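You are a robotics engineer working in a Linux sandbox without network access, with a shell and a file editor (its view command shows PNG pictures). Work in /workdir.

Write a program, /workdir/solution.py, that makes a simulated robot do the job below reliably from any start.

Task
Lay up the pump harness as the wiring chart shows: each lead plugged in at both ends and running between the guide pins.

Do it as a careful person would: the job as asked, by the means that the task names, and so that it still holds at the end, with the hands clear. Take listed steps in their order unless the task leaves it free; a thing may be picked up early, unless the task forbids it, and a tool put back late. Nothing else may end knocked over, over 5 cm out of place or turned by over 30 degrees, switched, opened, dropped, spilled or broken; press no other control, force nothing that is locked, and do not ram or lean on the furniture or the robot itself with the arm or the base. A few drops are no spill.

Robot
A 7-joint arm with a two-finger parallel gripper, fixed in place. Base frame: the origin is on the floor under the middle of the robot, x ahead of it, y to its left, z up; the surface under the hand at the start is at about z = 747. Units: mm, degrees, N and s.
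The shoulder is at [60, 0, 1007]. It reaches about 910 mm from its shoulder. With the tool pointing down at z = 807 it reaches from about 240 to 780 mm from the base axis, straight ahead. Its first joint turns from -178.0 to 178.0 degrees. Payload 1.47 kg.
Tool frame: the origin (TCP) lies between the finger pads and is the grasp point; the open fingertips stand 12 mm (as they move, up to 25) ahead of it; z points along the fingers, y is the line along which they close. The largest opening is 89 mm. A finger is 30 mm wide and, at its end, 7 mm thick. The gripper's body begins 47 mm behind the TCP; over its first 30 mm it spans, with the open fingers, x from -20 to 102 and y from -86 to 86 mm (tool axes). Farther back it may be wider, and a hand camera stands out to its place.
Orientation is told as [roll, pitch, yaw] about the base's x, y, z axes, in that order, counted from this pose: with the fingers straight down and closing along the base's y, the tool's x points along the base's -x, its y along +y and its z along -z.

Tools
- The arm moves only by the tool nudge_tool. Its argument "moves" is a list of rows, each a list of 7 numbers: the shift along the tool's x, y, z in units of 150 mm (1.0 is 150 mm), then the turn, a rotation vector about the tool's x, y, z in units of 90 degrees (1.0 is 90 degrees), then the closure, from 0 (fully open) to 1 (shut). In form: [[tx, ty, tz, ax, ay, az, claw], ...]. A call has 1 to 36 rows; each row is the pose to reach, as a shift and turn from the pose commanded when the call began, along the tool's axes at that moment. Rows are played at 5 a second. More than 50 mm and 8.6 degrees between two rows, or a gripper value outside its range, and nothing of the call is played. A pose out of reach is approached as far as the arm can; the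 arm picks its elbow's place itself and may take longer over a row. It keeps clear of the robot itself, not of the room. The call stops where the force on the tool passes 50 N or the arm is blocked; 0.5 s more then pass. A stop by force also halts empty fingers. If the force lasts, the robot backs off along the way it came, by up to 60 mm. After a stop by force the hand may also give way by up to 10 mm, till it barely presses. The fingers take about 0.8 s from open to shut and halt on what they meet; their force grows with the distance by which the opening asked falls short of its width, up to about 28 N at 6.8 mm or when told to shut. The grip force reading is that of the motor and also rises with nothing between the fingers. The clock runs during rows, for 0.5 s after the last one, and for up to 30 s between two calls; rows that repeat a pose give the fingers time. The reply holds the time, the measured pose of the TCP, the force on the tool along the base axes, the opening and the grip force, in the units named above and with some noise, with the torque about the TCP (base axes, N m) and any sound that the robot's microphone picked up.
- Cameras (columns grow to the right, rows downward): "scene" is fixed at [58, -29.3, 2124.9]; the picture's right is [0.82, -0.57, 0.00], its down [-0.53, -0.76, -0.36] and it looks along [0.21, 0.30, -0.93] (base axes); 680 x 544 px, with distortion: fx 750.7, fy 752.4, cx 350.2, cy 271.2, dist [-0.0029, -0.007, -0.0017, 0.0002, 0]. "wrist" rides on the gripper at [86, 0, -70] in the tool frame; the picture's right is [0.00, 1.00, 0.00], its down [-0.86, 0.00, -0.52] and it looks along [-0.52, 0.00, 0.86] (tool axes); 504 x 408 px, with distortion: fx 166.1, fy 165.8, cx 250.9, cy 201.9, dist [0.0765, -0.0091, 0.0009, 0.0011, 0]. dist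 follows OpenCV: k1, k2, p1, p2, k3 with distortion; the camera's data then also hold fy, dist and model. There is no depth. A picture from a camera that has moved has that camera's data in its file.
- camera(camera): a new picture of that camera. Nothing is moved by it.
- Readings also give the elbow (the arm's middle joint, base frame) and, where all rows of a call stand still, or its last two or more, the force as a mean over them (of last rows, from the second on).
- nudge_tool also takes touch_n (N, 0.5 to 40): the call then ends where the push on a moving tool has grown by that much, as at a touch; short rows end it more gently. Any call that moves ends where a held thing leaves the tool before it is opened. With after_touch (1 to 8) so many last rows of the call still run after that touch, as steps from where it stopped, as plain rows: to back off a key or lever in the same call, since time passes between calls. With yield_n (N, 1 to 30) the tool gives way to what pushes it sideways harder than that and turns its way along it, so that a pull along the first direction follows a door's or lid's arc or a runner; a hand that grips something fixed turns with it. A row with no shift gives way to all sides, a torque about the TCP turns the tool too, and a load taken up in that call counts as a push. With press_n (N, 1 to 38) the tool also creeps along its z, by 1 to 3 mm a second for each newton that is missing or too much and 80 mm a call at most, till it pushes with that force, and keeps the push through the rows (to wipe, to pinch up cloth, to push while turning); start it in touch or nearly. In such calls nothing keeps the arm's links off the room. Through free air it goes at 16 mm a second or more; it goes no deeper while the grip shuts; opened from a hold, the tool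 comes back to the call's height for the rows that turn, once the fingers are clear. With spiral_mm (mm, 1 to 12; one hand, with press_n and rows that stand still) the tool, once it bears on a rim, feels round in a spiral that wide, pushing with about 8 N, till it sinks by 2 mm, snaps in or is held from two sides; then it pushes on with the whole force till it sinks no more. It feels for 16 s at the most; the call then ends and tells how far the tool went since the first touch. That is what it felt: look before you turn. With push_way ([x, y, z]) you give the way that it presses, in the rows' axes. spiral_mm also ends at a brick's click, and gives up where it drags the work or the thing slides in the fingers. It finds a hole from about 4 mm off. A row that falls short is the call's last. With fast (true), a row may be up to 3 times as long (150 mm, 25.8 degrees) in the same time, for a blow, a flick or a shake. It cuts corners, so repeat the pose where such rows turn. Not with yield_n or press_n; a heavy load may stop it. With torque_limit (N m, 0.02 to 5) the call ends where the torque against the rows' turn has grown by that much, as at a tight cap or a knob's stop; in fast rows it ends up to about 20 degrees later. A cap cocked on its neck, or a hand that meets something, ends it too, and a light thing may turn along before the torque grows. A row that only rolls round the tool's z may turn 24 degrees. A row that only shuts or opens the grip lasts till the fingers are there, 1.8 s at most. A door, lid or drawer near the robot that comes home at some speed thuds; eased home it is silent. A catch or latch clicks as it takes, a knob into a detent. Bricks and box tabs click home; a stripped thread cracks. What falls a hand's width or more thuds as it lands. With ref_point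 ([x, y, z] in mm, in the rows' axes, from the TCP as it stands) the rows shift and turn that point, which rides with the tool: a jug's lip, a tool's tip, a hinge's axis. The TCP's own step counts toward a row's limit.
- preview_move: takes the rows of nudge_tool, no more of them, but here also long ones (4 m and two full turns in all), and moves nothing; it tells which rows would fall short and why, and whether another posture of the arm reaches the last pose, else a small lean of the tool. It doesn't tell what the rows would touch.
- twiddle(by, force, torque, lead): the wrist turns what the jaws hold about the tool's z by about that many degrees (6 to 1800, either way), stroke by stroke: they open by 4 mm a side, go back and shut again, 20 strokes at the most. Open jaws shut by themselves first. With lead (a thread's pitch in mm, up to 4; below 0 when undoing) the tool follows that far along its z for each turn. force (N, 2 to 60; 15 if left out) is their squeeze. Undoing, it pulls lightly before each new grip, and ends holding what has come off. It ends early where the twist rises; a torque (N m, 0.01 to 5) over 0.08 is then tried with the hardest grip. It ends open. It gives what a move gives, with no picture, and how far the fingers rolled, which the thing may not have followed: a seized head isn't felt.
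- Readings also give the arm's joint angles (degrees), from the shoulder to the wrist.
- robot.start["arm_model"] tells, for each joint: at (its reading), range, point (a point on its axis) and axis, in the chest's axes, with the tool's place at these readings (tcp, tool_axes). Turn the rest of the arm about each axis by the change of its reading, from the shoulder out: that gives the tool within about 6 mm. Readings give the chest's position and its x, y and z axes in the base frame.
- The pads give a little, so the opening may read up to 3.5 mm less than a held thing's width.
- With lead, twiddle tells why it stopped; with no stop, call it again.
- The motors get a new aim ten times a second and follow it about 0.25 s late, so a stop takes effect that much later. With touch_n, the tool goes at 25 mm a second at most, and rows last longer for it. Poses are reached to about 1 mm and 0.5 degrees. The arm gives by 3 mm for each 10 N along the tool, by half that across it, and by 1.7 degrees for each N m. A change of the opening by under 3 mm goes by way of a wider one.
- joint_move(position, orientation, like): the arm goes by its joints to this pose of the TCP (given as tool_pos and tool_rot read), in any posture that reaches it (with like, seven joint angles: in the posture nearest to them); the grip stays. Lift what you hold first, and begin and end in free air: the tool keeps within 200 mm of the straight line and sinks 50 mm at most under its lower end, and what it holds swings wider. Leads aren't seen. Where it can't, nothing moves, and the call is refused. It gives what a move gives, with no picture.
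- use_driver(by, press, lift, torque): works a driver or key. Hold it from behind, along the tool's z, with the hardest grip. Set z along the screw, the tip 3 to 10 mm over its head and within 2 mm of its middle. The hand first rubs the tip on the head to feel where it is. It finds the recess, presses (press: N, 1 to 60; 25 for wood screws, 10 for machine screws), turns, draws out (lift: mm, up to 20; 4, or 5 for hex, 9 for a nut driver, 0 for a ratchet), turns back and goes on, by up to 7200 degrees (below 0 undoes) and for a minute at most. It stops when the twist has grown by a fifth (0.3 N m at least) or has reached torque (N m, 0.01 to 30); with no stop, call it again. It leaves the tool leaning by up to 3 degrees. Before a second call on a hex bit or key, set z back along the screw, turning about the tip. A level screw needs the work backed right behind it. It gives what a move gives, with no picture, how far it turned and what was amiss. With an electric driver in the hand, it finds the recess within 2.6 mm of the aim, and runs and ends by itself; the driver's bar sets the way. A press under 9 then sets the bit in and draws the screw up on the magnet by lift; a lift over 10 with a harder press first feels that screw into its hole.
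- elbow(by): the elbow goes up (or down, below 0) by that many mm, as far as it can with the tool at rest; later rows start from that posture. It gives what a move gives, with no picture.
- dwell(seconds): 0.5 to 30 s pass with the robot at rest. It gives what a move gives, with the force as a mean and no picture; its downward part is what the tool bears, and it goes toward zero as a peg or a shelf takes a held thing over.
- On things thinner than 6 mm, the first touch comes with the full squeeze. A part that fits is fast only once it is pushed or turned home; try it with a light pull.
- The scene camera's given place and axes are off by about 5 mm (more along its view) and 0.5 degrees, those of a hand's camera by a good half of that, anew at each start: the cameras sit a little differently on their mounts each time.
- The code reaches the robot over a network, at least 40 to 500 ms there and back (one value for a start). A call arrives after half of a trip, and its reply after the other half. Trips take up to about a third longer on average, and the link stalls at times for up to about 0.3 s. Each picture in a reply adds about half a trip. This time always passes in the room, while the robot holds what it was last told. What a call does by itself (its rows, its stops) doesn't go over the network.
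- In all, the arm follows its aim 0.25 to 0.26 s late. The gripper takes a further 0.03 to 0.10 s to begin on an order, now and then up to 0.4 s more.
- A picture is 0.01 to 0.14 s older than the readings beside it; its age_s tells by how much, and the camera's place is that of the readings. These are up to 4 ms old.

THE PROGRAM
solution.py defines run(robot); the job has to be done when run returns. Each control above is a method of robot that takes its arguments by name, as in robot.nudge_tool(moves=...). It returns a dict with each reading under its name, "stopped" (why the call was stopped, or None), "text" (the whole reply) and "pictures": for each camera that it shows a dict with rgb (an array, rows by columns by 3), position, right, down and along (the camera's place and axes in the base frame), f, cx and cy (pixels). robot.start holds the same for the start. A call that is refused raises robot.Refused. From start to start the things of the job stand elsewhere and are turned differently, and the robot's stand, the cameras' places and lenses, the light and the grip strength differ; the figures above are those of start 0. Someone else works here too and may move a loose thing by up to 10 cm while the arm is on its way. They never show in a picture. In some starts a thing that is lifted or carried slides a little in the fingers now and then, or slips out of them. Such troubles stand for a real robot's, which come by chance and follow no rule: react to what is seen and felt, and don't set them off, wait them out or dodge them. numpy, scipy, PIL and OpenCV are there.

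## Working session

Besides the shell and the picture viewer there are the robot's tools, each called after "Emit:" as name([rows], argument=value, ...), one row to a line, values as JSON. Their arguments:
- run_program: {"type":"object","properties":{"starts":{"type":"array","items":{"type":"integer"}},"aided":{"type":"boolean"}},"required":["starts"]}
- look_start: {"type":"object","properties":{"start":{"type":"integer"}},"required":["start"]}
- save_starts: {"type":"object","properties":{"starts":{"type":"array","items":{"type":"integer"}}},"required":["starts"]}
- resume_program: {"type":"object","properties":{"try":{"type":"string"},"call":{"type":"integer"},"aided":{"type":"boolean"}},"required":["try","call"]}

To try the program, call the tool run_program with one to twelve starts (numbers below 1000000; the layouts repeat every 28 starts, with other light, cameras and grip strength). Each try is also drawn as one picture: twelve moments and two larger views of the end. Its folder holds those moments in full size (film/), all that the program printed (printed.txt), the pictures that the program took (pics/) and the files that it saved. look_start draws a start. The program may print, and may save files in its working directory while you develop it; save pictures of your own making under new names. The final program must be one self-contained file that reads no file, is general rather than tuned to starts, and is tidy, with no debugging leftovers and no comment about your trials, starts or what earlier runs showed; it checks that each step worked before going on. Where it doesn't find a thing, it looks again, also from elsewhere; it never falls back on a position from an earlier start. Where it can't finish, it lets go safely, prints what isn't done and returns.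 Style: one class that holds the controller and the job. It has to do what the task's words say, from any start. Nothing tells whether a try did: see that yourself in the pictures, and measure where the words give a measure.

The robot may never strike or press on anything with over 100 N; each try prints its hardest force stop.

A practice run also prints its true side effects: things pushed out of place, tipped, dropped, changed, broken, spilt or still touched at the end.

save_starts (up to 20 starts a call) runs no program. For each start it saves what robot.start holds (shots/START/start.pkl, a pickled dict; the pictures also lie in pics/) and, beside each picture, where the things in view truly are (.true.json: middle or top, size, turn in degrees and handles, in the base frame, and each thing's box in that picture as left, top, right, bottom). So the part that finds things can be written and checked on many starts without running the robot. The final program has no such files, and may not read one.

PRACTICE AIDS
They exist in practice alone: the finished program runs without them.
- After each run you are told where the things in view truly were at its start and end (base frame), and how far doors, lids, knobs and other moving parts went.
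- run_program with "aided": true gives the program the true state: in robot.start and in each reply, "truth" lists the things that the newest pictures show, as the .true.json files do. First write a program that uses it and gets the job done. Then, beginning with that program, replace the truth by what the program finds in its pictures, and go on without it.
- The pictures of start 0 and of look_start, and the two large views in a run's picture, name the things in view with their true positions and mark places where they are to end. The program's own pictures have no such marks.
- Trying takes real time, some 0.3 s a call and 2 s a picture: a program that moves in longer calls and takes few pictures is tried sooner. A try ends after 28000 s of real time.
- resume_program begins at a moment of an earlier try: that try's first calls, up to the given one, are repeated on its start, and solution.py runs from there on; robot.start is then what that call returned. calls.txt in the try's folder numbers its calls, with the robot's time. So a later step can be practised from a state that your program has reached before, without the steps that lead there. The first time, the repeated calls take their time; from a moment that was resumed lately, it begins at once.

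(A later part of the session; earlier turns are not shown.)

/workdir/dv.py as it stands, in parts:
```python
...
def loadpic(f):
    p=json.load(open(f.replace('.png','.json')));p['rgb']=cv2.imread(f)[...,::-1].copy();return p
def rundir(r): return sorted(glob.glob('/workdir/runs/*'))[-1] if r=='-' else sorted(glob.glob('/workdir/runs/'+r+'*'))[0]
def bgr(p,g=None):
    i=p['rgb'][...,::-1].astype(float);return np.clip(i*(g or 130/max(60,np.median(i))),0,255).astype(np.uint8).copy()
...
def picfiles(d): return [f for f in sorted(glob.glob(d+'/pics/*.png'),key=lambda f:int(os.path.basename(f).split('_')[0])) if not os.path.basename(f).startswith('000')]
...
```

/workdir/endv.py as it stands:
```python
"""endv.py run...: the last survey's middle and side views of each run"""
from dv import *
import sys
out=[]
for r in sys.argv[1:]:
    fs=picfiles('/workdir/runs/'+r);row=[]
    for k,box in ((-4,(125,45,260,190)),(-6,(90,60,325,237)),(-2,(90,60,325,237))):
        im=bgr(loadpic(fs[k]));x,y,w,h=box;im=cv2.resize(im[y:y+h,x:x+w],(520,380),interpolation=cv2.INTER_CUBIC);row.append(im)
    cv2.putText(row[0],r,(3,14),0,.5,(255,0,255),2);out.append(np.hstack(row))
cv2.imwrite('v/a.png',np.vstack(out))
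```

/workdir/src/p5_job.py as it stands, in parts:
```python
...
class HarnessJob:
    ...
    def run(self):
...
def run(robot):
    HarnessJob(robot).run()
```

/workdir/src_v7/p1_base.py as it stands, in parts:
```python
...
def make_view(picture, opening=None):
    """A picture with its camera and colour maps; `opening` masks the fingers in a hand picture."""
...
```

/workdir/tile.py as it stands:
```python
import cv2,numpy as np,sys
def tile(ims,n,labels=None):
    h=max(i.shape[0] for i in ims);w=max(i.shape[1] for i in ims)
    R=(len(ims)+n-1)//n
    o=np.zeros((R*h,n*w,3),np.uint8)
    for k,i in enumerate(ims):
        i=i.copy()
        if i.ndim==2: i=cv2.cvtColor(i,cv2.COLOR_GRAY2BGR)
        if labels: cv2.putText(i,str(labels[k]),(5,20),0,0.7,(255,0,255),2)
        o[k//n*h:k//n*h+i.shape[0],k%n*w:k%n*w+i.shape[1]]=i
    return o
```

View /workdir/v/a.png

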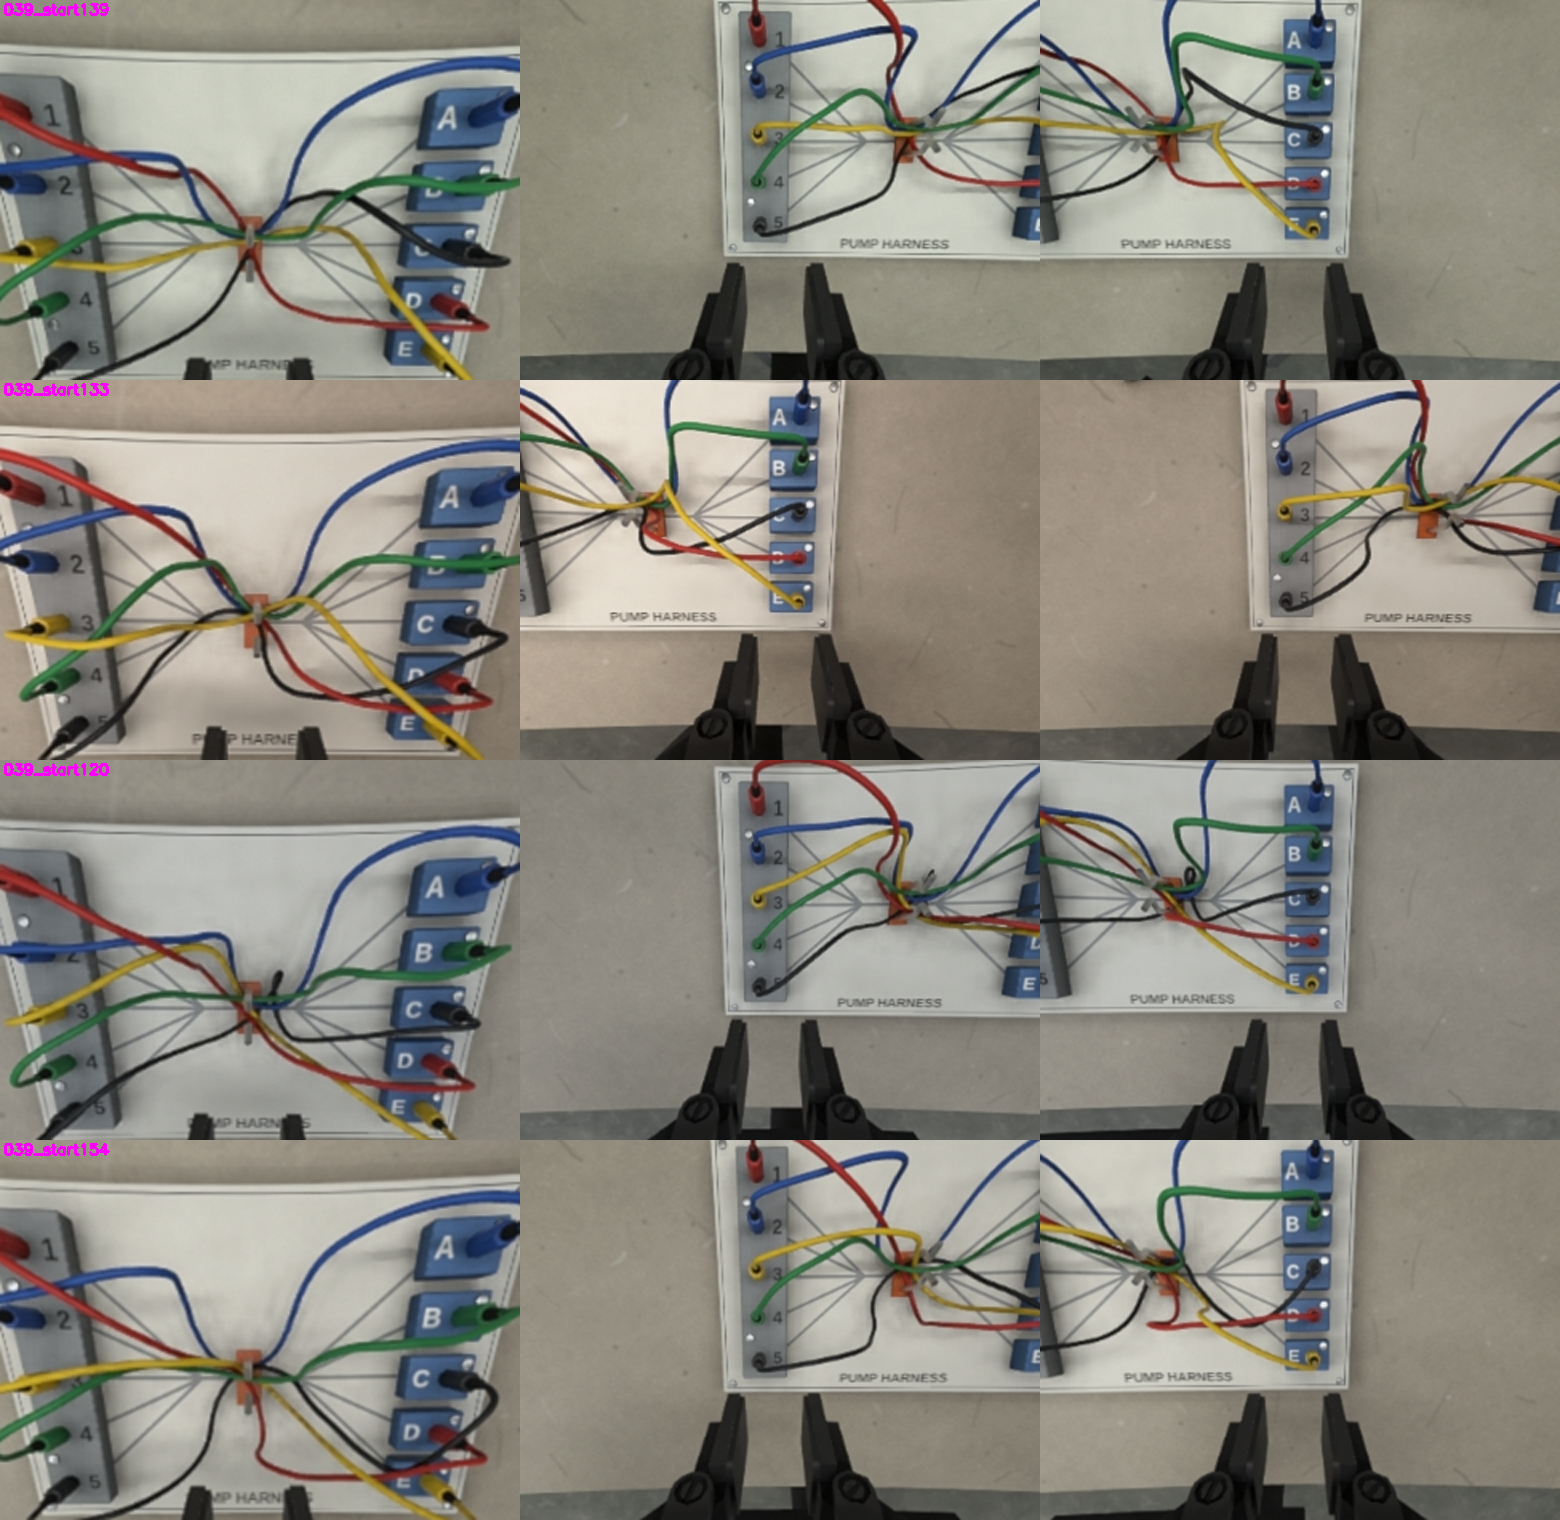

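Emit:
run_program(starts=[160,165,141,142,143,144,145,146])

```text
start 160: the program ran to its end; ended at 1449 s after 710 calls; force stops 0; side effects: none; picture: runs/040_start160/film.png
truly, at the start (base frame, mm): red harness lead middle [574.0, 228.0, 743.0]; red harness plug middle [440.0, 222.0, 746.0], turned -78.0 degrees; red harness plug middle [449.0, 179.0, 746.0], turned -78.0 degrees; blue harness lead middle [449.0, -342.0, 743.0]; blue harness plug middle [317.0, -323.0, 746.0], turned -88.0 degrees; blue harness plug middle [318.0, -367.0, 746.0], turned -88.0 degrees; yellow harness lead middle [521.0, -522.0, 743.0]; yellow harness plug middle [399.0, -470.0, 746.0], turned -104.0 degrees; yellow harness plug middle [388.0, -513.0, 746.0], turned -104.0 degrees; green harness lead middle [559.0, 403.0, 743.0]; green harness plug middle [439.0, 344.0, 746.0], turned -54.0 degrees; green harness plug middle [465.0, 308.0, 746.0], turned -54.0 degrees; black harness lead middle [392.0, 103.0, 743.0]; black harness plug middle [296.0, 46.0, 746.0], turned -79.0 degrees; black harness plug middle [305.0, 3.0, 746.0], turned -79.0 degrees
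truly, at the end (base frame, mm): red harness lead middle [480.0, -91.0, 816.0]; red harness plug middle [551.0, 35.0, 785.0], turned 139.0 degrees; red harness plug middle [437.0, -235.0, 785.0], turned -6.0 degrees; blue harness lead middle [524.0, -104.0, 809.0]; blue harness plug middle [513.0, 35.0, 785.0], turned -175.0 degrees; blue harness plug middle [551.0, -235.0, 785.0], turned 32.0 degrees; yellow harness lead middle [455.0, -109.0, 818.0]; yellow harness plug middle [475.0, 36.0, 785.0], turned -175.0 degrees; yellow harness plug middle [399.0, -235.0, 785.0], turned 48.0 degrees; green harness lead middle [482.0, -99.0, 822.0]; green harness plug middle [437.0, 35.0, 785.0], turned -127.0 degrees; green harness plug middle [513.0, -235.0, 785.0], turned -8.0 degrees; black harness lead middle [453.0, -86.0, 801.0]; black harness plug middle [399.0, 35.0, 785.0], turned -38.0 degrees; black harness plug middle [475.0, -235.0, 785.0], turned -7.0 degrees
5 of 5 leads are plugged in and run between the guide pins

start 165: the program ran to its end; ended at 1460 s after 817 calls; force stops 0; side effects: none; picture: runs/040_start165/film.png
truly, at the start (base frame, mm): red harness lead middle [304.0, 680.0, 743.0]; red harness plug middle [202.0, 601.0, 746.0], turned -53.0 degrees; red harness plug middle [229.0, 566.0, 746.0], turned -53.0 degrees; blue harness lead middle [646.0, 249.0, 744.0]; blue harness plug middle [516.0, 218.0, 746.0], turned -67.0 degrees; blue harness plug middle [534.0, 177.0, 746.0], turned -65.0 degrees; yellow harness lead middle [722.0, 217.0, 744.0]; yellow harness plug middle [606.0, 159.0, 746.0], turned -53.0 degrees; yellow harness plug middle [627.0, 119.0, 746.0], turned -52.0 degrees; green harness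 lead middle [179.0, 723.0, 743.0]; green harness plug middle [62.0, 658.0, 746.0], turned -51.0 degrees; green harness plug middle [90.0, 624.0, 746.0], turned -51.0 degrees; black harness lead middle [282.0, 589.0, 743.0]; black harness plug middle [162.0, 530.0, 746.0], turned -54.0 degrees; black harness plug middle [188.0, 494.0, 746.0], turned -54.0 degrees
truly, at the end (base frame, mm): red harness lead middle [440.0, 451.0, 817.0]; red harness plug middle [400.0, 591.0, 785.0], turned -46.0 degrees; red harness plug middle [511.0, 319.0, 785.0], turned 41.0 degrees; blue harness lead middle [475.0, 473.0, 813.0]; blue harness plug middle [373.0, 564.0, 785.0], turned -115.0 degrees; blue harness plug middle [591.0, 400.0, 786.0], turned 72.0 degrees; yellow harness lead middle [439.0, 431.0, 788.0]; yellow harness plug middle [483.0, 294.0, 786.0], turned -50.0 degrees; yellow harness plug middle [347.0, 537.0, 786.0], turned -123.0 degrees; green harness lead middle [443.0, 456.0, 829.0]; green harness plug middle [319.0, 511.0, 785.0], turned -79.0 degrees; green harness plug middle [564.0, 373.0, 785.0], turned 36.0 degrees; black harness lead middle [423.0, 456.0, 812.0]; black harness plug middle [293.0, 483.0, 785.0], turned -84.0 degrees; black harness plug middle [537.0, 347.0, 786.0], turned 41.0 degrees
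the fingers did not close on the cable alone
5 of 5 leads are plugged in and run between the guide pins

start 141: the program ran to its end; ended at 1558 s after 876 calls; force stops 0; side effects: none; picture: runs/040_start141/film.png
truly, at the start (base frame, mm): red harness lead middle [113.0, 715.0, 744.0]; red harness plug middle [26.0, 611.0, 746.0], turned -38.0 degrees; red harness plug middle [50.0, 601.0, 746.0], turned -38.0 degrees; blue harness lead middle [447.0, 324.0, 752.0]; blue harness plug middle [329.0, 264.0, 746.0], turned -41.0 degrees; blue harness plug middle [363.0, 235.0, 746.0], turned -41.0 degrees; yellow harness lead middle [523.0, 237.0, 743.0]; yellow harness plug middle [413.0, 161.0, 746.0], turned -46.0 degrees; yellow harness plug middle [444.0, 130.0, 746.0], turned -46.0 degrees; green harness lead middle [64.0, 703.0, 744.0]; green harness plug middle [-59.0, 668.0, 746.0], turned -59.0 degrees; green harness plug middle [-48.0, 622.0, 746.0], turned -58.0 degrees; black harness lead middle [176.0, 607.0, 743.0]; black harness plug middle [89.0, 537.0, 746.0], turned -73.0 degrees; black harness plug middle [102.0, 495.0, 746.0], turned -73.0 degrees; wiring chart middle [490.0, 775.0, 873.0], turned -42.0 degrees
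truly, at the end (base frame, mm): red harness lead middle [345.0, 481.0, 821.0]; red harness plug middle [293.0, 627.0, 786.0], turned -148.0 degrees; red harness plug middle [405.0, 355.0, 785.0], turned 40.0 degrees; blue harness lead middle [366.0, 512.0, 810.0]; blue harness plug middle [267.0, 600.0, 785.0], turned -106.0 degrees; blue harness plug middle [485.0, 435.0, 785.0], turned 83.0 degrees; yellow harness lead middle [328.0, 460.0, 815.0]; yellow harness plug middle [240.0, 573.0, 785.0], turned -109.0 degrees; yellow harness plug middle [378.0, 328.0, 785.0], turned 129.0 degrees; green harness lead middle [336.0, 490.0, 824.0]; green harness plug middle [213.0, 546.0, 785.0], turned -68.0 degrees; black harness lead middle [306.0, 448.0, 797.0]; black harness plug middle [187.0, 519.0, 785.0], turned 86.0 degrees; black harness plug middle [431.0, 382.0, 787.0], turned 38.0 degrees
red: the fingers met something beside the plug
red: the fingers met something beside the plug
5 of 5 leads are plugged in and run between the guide pins

start 142: the program ran to its end; ended at 1331 s after 740 calls; force stops 0; side effects: none; picture: runs/040_start142/film.png
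truly, at the start (base frame, mm): red harness lead middle [440.0, 283.0, 743.0]; red harness plug middle [307.0, 295.0, 746.0], turned -86.0 degrees; red harness plug middle [310.0, 252.0, 746.0], turned -86.0 degrees; blue harness lead middle [465.0, -344.0, 743.0]; blue harness plug middle [346.0, -284.0, 746.0], turned -107.0 degrees; blue harness plug middle [333.0, -326.0, 746.0], turned -107.0 degrees; yellow harness lead middle [566.0, -499.0, 743.0]; yellow harness plug middle [457.0, -422.0, 746.0], turned -116.0 degrees; yellow harness plug middle [438.0, -461.0, 746.0], turned -116.0 degrees; green harness lead middle [518.0, 362.0, 743.0]; green harness plug middle [388.0, 394.0, 746.0], turned -94.0 degrees; green harness plug middle [385.0, 350.0, 746.0], turned -94.0 degrees; black harness lead middle [432.0, 164.0, 743.0]; black harness plug middle [311.0, 156.0, 746.0], turned -95.0 degrees; black harness plug middle [307.0, 112.0, 746.0], turned -95.0 degrees
truly, at the end (base frame, mm): red harness lead middle [492.0, -38.0, 816.0]; red harness plug middle [551.0, 85.0, 785.0], turned 141.0 degrees; red harness plug middle [437.0, -185.0, 785.0], turned -5.0 degrees; blue harness lead middle [525.0, -51.0, 810.0]; blue harness plug middle [513.0, 85.0, 785.0], turned -174.0 degrees; blue harness plug middle [551.0, -185.0, 785.0], turned 40.0 degrees; yellow harness lead middle [459.0, -59.0, 821.0]; yellow harness plug middle [475.0, 85.0, 785.0], turned -175.0 degrees; yellow harness plug middle [399.0, -185.0, 785.0], turned -5.0 degrees; green harness lead middle [486.0, -47.0, 826.0]; green harness plug middle [437.0, 85.0, 785.0], turned -128.0 degrees; green harness plug middle [513.0, -185.0, 785.0], turned -5.0 degrees; black harness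 lead middle [445.0, -54.0, 809.0]; black harness plug middle [399.0, 85.0, 785.0], turned 158.0 degrees; black harness plug middle [475.0, -185.0, 785.0], turned -3.0 degrees
5 of 5 leads are plugged in and run between the guide pins

start 143: the program ran to its end; ended at 1323 s after 709 calls; force stops 0; side effects: none; picture: runs/040_start143/film.png
truly, at the start (base frame, mm): red harness lead middle [237.0, 527.0, 743.0]; red harness plug middle [116.0, 470.0, 746.0], turned -55.0 degrees; red harness plug middle [141.0, 433.0, 746.0], turned -55.0 degrees; blue harness lead middle [687.0, 140.0, 743.0]; blue harness plug middle [564.0, 89.0, 746.0], turned -58.0 degrees; blue harness plug middle [587.0, 52.0, 746.0], turned -58.0 degrees; yellow harness lead middle [772.0, -18.0, 743.0]; yellow harness plug middle [638.0, -19.0, 746.0], turned -80.0 degrees; yellow harness plug middle [646.0, -62.0, 746.0], turned -80.0 degrees; green harness lead middle [173.0, 674.0, 743.0]; green harness plug middle [108.0, 557.0, 746.0], turned -19.0 degrees; green harness plug middle [150.0, 542.0, 746.0], turned -19.0 degrees; black harness lead middle [296.0, 464.0, 743.0]; black harness plug middle [193.0, 378.0, 746.0], turned -40.0 degrees; black harness plug middle [227.0, 350.0, 746.0], turned -40.0 degrees
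truly, at the end (base frame, mm): red harness lead middle [487.0, 353.0, 822.0]; red harness plug middle [435.0, 485.0, 785.0], turned -174.0 degrees; red harness plug middle [546.0, 213.0, 785.0], turned 38.0 degrees; blue harness lead middle [514.0, 364.0, 810.0]; blue harness plug middle [626.0, 294.0, 785.0], turned 64.0 degrees; yellow harness lead middle [481.0, 314.0, 815.0]; yellow harness plug middle [382.0, 431.0, 785.0], turned -125.0 degrees; yellow harness plug middle [519.0, 186.0, 785.0], turned 53.0 degrees; green harness lead middle [486.0, 348.0, 828.0]; green harness plug middle [355.0, 405.0, 785.0], turned -85.0 degrees; green harness plug middle [600.0, 267.0, 785.0], turned 30.0 degrees; black harness lead middle [467.0, 334.0, 816.0]; black harness plug middle [328.0, 378.0, 785.0], turned -171.0 degrees; black harness plug middle [573.0, 240.0, 785.0], turned 30.0 degrees
the fingers did not close on the cable alone
5 of 5 leads are plugged in and run between the guide pins

start 144: the program ran to its end; ended at 1325 s after 746 calls; force stops 0; side effects: none; picture: runs/040_start144/film.png
truly, at the start (base frame, mm): red harness lead middle [444.0, 287.0, 743.0]; red harness plug middle [311.0, 285.0, 746.0], turned -80.0 degrees; red harness plug middle [318.0, 241.0, 746.0], turned -80.0 degrees; blue harness lead middle [506.0, -259.0, 743.0]; blue harness plug middle [369.0, -265.0, 746.0], turned -67.0 degrees; blue harness plug middle [387.0, -305.0, 746.0], turned -67.0 degrees; yellow harness lead middle [585.0, -416.0, 743.0]; yellow harness plug middle [459.0, -371.0, 746.0], turned -100.0 degrees; yellow harness plug middle [452.0, -415.0, 746.0], turned -100.0 degrees; green harness lead middle [555.0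, 395.0, 743.0]; green harness plug middle [424.0, 369.0, 746.0], turned -69.0 degrees; green harness plug middle [439.0, 328.0, 746.0], turned -69.0 degrees; black harness lead middle [436.0, 175.0, 743.0]; black harness plug middle [302.0, 182.0, 746.0], turned -83.0 degrees; black harness plug middle [307.0, 138.0, 746.0], turned -83.0 degrees
truly, at the end (base frame, mm): red harness lead middle [502.0, -51.0, 808.0]; red harness plug middle [551.0, 85.0, 785.0], turned 139.0 degrees; red harness plug middle [437.0, -184.0, 785.0], turned -5.0 degrees; blue harness lead middle [511.0, -56.0, 813.0]; blue harness plug middle [513.0, 85.0, 785.0], turned -172.0 degrees; blue harness plug middle [551.0, -185.0, 785.0], turned 36.0 degrees; yellow harness lead middle [447.0, -59.0, 817.0]; yellow harness plug middle [399.0, -185.0, 785.0], turned -50.0 degrees; yellow harness plug middle [475.0, 85.0, 785.0], turned -175.0 degrees; green harness lead middle [483.0, -45.0, 828.0]; green harness plug middle [437.0, 86.0, 785.0], turned -130.0 degrees; green harness plug middle [513.0, -185.0, 785.0], turned -4.0 degrees; black harness lead middle [472.0, -45.0, 813.0]; black harness plug middle [399.0, 85.0, 785.0], turned 140.0 degrees; black harness plug middle [475.0, -185.0, 785.0], turned -5.0 degrees
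yellow: the fingers met something beside the plug
5 of 5 leads are plugged in and run between the guide pins

start 145: the program ran to its end; ended at 1600 s after 772 calls; force stops 0; side effects: none; picture: runs/040_start145/film.png
truly, at the start (base frame, mm): red harness lead middle [282.0, 645.0, 743.0]; red harness plug middle [167.0, 576.0, 746.0], turned -49.0 degrees; red harness plug middle [196.0, 543.0, 746.0], turned -49.0 degrees; blue harness lead middle [618.0, 231.0, 742.0]; blue harness plug middle [532.0, 128.0, 746.0], turned -26.0 degrees; blue harness plug middle [571.0, 109.0, 746.0], turned -26.0 degrees; yellow harness lead middle [649.0, 127.0, 743.0]; yellow harness plug middle [573.0, 17.0, 746.0], turned -25.0 degrees; yellow harness plug middle [613.0, -1.0, 746.0], turned -25.0 degrees; green harness lead middle [123.0, 675.0, 743.0]; green harness plug middle [13.0, 600.0, 746.0], turned -46.0 degrees; green harness plug middle [43.0, 568.0, 746.0], turned -46.0 degrees; black harness lead middle [249.0, 497.0, 743.0]; black harness plug middle [142.0, 422.0, 746.0], turned -53.0 degrees; black harness plug middle [169.0, 387.0, 746.0], turned -53.0 degrees
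truly, at the end (base frame, mm): red harness lead middle [390.0, 352.0, 811.0]; red harness plug middle [475.0, 214.0, 785.0], turned 40.0 degrees; red harness plug middle [365.0, 485.0, 785.0], turned -175.0 degrees; blue harness lead middle [447.0, 367.0, 804.0]; blue harness plug middle [338.0, 459.0, 785.0], turned -131.0 degrees; blue harness plug middle [556.0, 294.0, 785.0], turned 64.0 degrees; yellow harness lead middle [409.0, 323.0, 812.0]; yellow harness plug middle [311.0, 431.0, 785.0], turned -129.0 degrees; yellow harness plug middle [448.0, 187.0, 785.0], turned 41.0 degrees; green harness lead middle [421.0, 344.0, 819.0]; green harness plug middle [284.0, 404.0, 785.0], turned -131.0 degrees; green harness plug middle [529.0, 267.0, 785.0], turned 40.0 degrees; black harness lead middle [375.0, 320.0, 797.0]; black harness plug middle [257.0, 378.0, 785.0], turned -175.0 degrees; black harness plug middle [502.0, 240.0, 785.0], turned 41.0 degrees
red: the fingers met something beside the plug
red: the fingers met something beside the plug
5 of 5 leads are plugged in and run between the guide pins

start 146: the program ran to its end; ended at 1273 s after 701 calls; force stops 0; side effects: none; picture: runs/040_start146/film.png
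truly, at the start (base frame, mm): red harness lead middle [468.0, 431.0, 743.0]; red harness plug middle [334.0, 433.0, 746.0], turned -81.0 degrees; red harness plug middle [341.0, 389.0, 746.0], turned -81.0 degrees; blue harness lead middle [446.0, -136.0, 743.0]; blue harness plug middle [313.0, -127.0, 746.0], turned -85.0 degrees; blue harness plug middle [317.0, -170.0, 746.0], turned -85.0 degrees; yellow harness lead middle [525.0, -300.0, 743.0]; yellow harness plug middle [419.0, -219.0, 746.0], turned -118.0 degrees; yellow harness plug middle [399.0, -258.0, 746.0], turned -118.0 degrees; green harness lead middle [508.0, 608.0, 743.0]; green harness plug middle [375.0, 596.0, 746.0], turned -75.0 degrees; green harness plug middle [386.0, 553.0, 746.0], turned -75.0 degrees; black harness lead middle [392.0, 309.0, 743.0]; black harness plug middle [273.0, 318.0, 746.0], turned -109.0 degrees; black harness plug middle [259.0, 276.0, 746.0], turned -109.0 degrees; wiring chart middle [714.0, 1.0, 873.0], turned -88.0 degrees
truly, at the end (base frame, mm): red harness lead middle [439.0, 99.0, 821.0]; red harness plug middle [501.0, 235.0, 785.0], turned 142.0 degrees; red harness plug middle [387.0, -35.0, 785.0], turned -5.0 degrees; blue harness lead middle [463.0, 95.0, 810.0]; blue harness plug middle [463.0, 235.0, 785.0], turned -173.0 degrees; blue harness plug middle [501.0, -35.0, 785.0], turned 40.0 degrees; yellow harness lead middle [416.0, 89.0, 819.0]; yellow harness plug middle [425.0, 235.0, 785.0], turned -170.0 degrees; yellow harness plug middle [349.0, -35.0, 785.0], turned -48.0 degrees; green harness lead middle [434.0, 104.0, 827.0]; green harness plug middle [387.0, 235.0, 785.0], turned -130.0 degrees; green harness plug middle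 [463.0, -35.0, 785.0], turned -4.0 degrees; black harness lead middle [410.0, 95.0, 807.0]; black harness plug middle [349.0, 235.0, 785.0], turned -175.0 degrees; black harness plug middle [425.0, -35.0, 785.0], turned -6.0 degrees; wiring chart middle [714.0, 1.0, 873.0], turned -88.0 degrees
5 of 5 leads are plugged in and run between the guide pins
```

```bash
cd /workdir; python3 endv.py 040_start160 040_start165 040_start141 040_start142; cp v/a.png v/b.png; python3 endv.py 040_start143 040_start144 040_start145 040_start146; head -c 600 runs/040_start141/calls.txt; ls runs/040_start141 runs/040_start141/film; ls runs/040_start141/pics | tail -4
```

```text
1 1.7 s nudge_tool
2 3.1 s nudge_tool
3 6.0 s joint_move
4 6.0 s camera
5 6.2 s camera
6 8.0 s joint_move
7 10.6 s nudge_tool
8 10.7 s camera
9 13.3 s nudge_tool
10 13.3 s camera
11 16.5 s nudge_tool
12 19.3 s nudge_tool
13 19.3 s camera
14 21.9 s nudge_tool
15 24.0 s nudge_tool
16 24.1 s camera
17 27.2 s nudge_tool
18 28.8 s joint_move
19 31.5 s nudge_tool
20 31.6 s camera
21 34.7 s nudge_tool
22 37.2 s joint_move
23 40.0 s nudge_tool
24 40.0 s camera
25 42.5 s nudge_tool
26 44.5 s nudge_tool
27 44.6 s camera
28 51.1 s nudge_tool
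29 53.7 s nudge_tool
30 53.8 s camera
31 55.7 s nudge_tool
32 5runs/040_start141:
calls.txt
film
film.png
pics
printed.txt
solution.py

runs/040_start141/film:
00_0s.png
01_51s.png
02_92s.png
03_152s.png
04_240s.png
05_370s.png
06_515s.png
07_713s.png
08_884s.png
09_1092s.png
10_1278s.png
11_1558s.png
934_wrist.json
934_wrist.png
937_wrist.json
937_wrist.png
```

View /workdir/v/b.png

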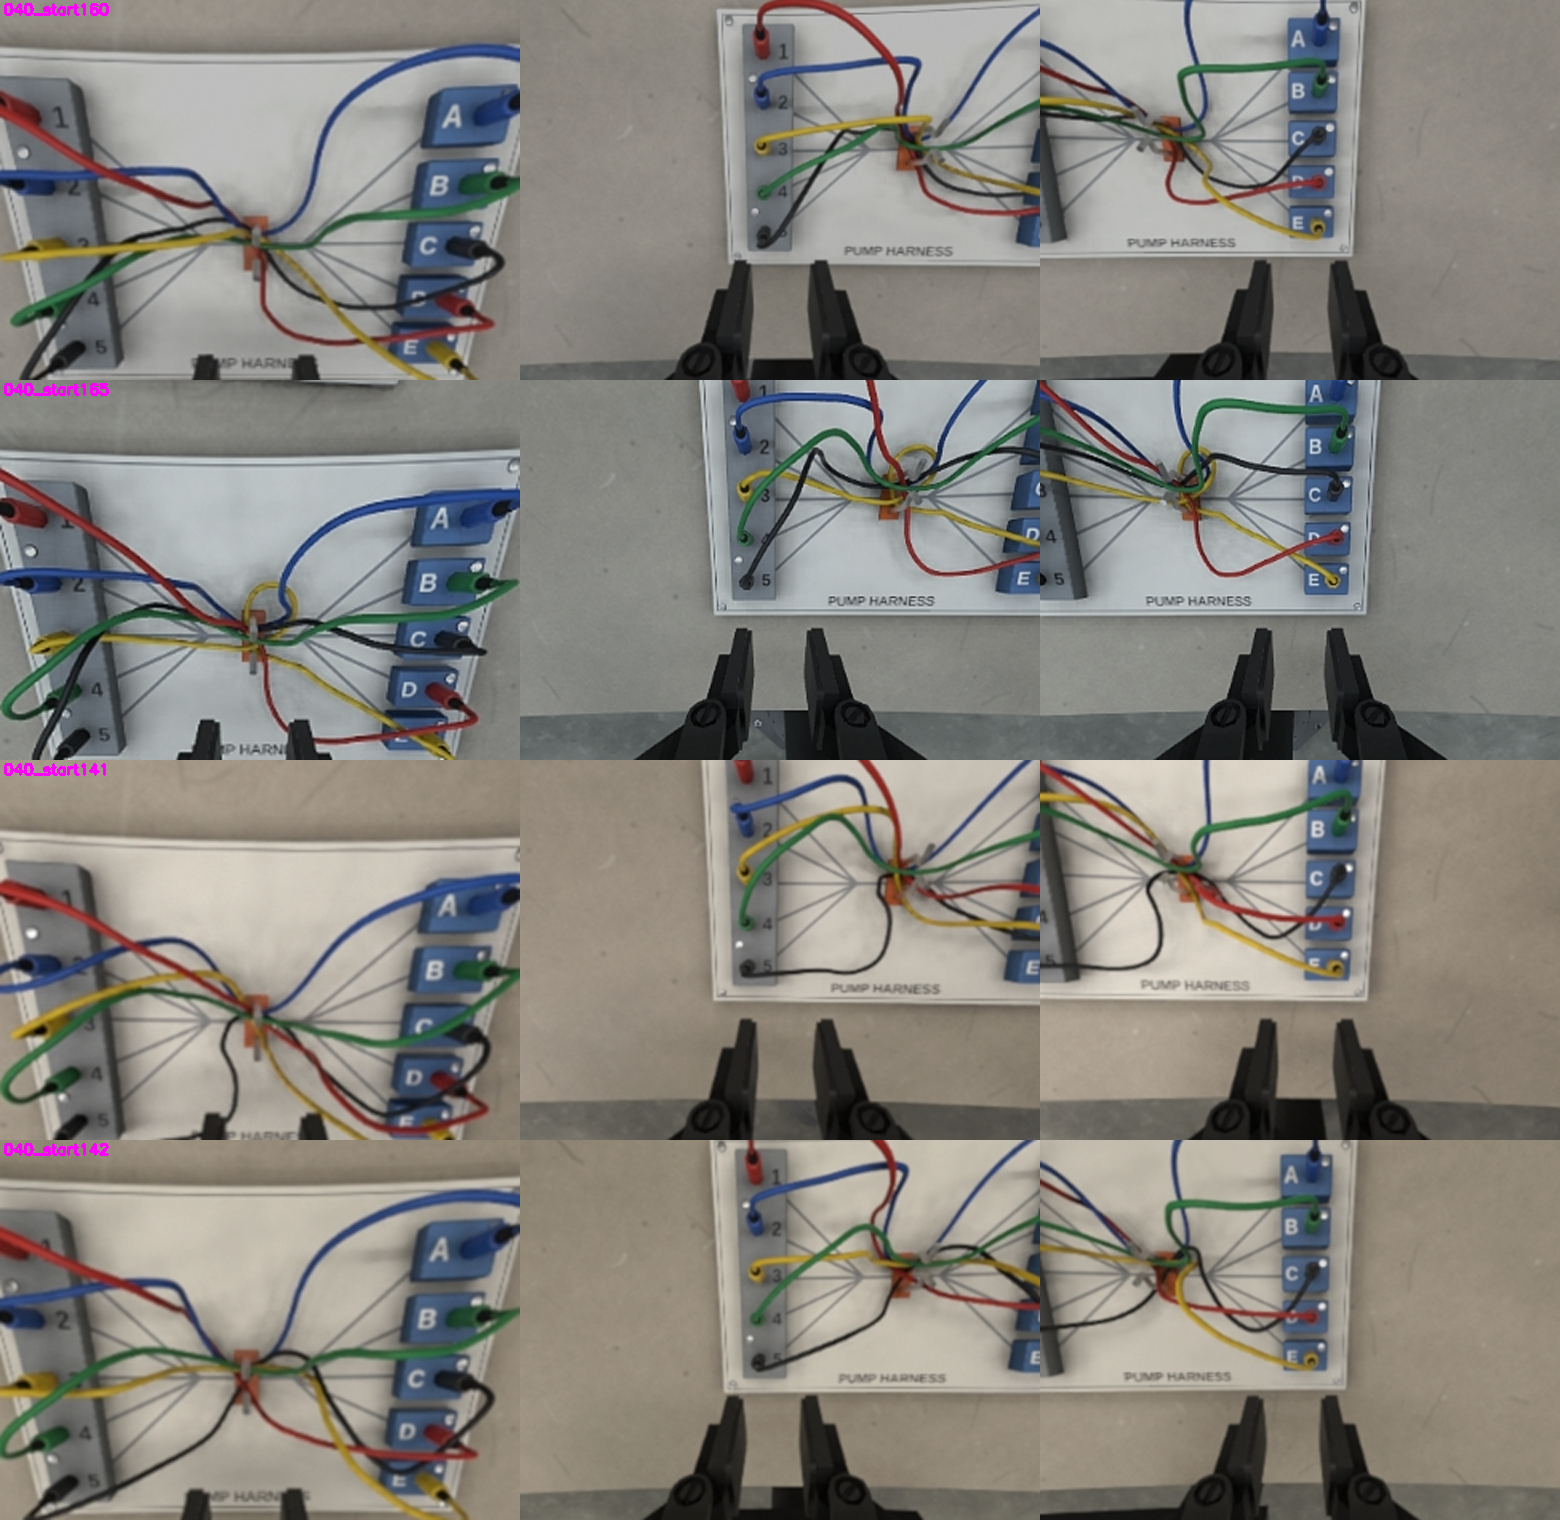

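View /workdir/v/a.png

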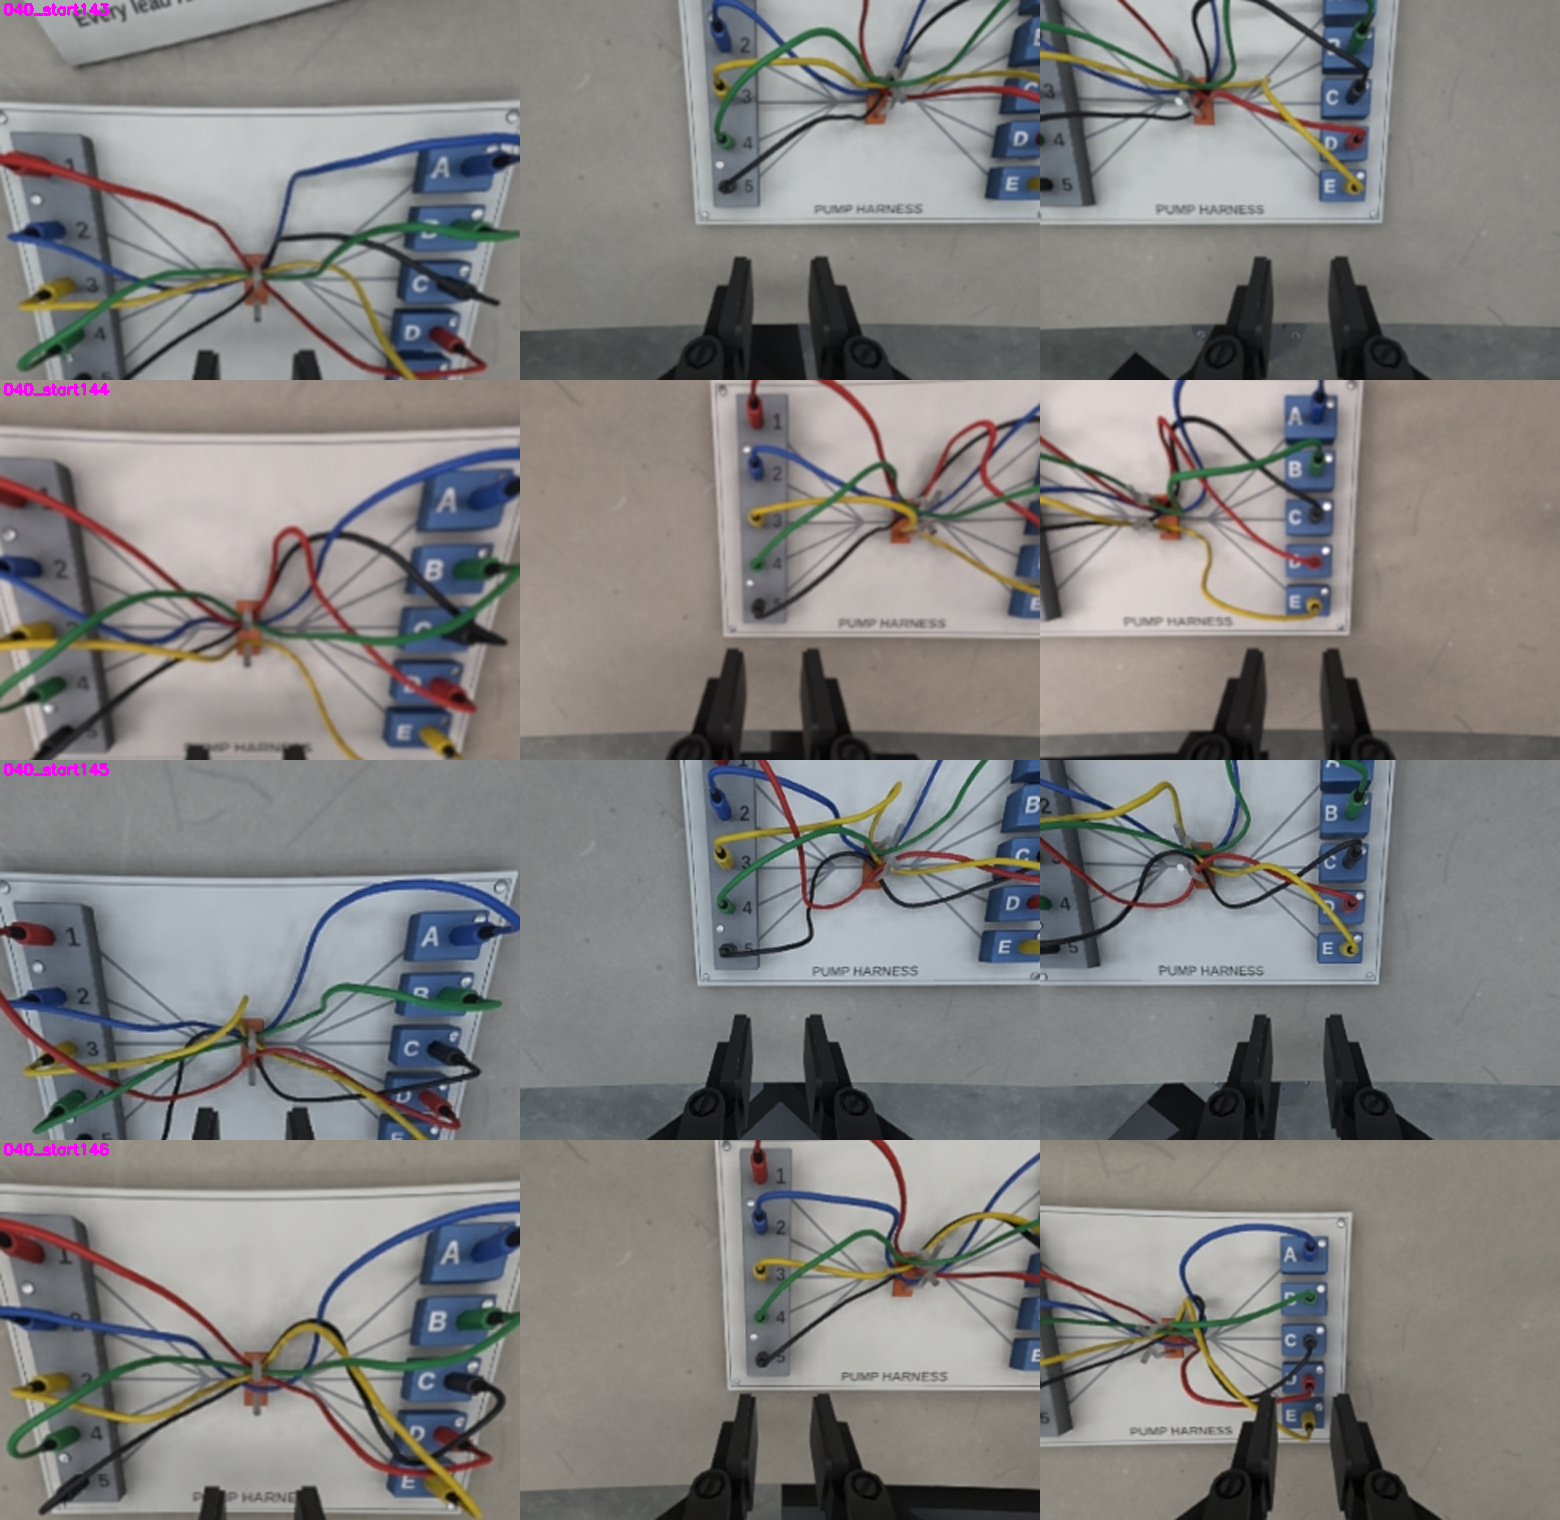

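```bash
cd /workdir; cat > zg.py <<'EOF'
"""zg.py run...: the guide, enlarged, in the last survey's seven views"""
from dv import *
import sys
out=[]
for r in sys.argv[1:]:
    fs=picfiles('/workdir/runs/'+r);row=[]
    for k in (-7,-6,-4,-3,-2,-1):
        p=loadpic(fs[k]);im=bgr(p);v=make_view(p,26)
        o=cv2.GaussianBlur(v.colour['orange'],(0,0),4);o[:15]=0;o[330:]=0
        y,x=np.unravel_index(o.argmax(),o.shape)
        c=cv2.getRectSubPix(im,(66,66),(float(x),float(y)-3))
        row.append(cv2.resize(c,(310,310),interpolation=cv2.INTER_CUBIC))
    cv2.putText(row[0],r,(3,14),0,.5,(255,0,255),2);out.append(np.hstack(row))
cv2.imwrite('v/a.png',np.vstack(out))
EOF
python3 zg.py 040_start165 040_start146 040_start144 040_start145 039_start120
```

```text
(no output)
```

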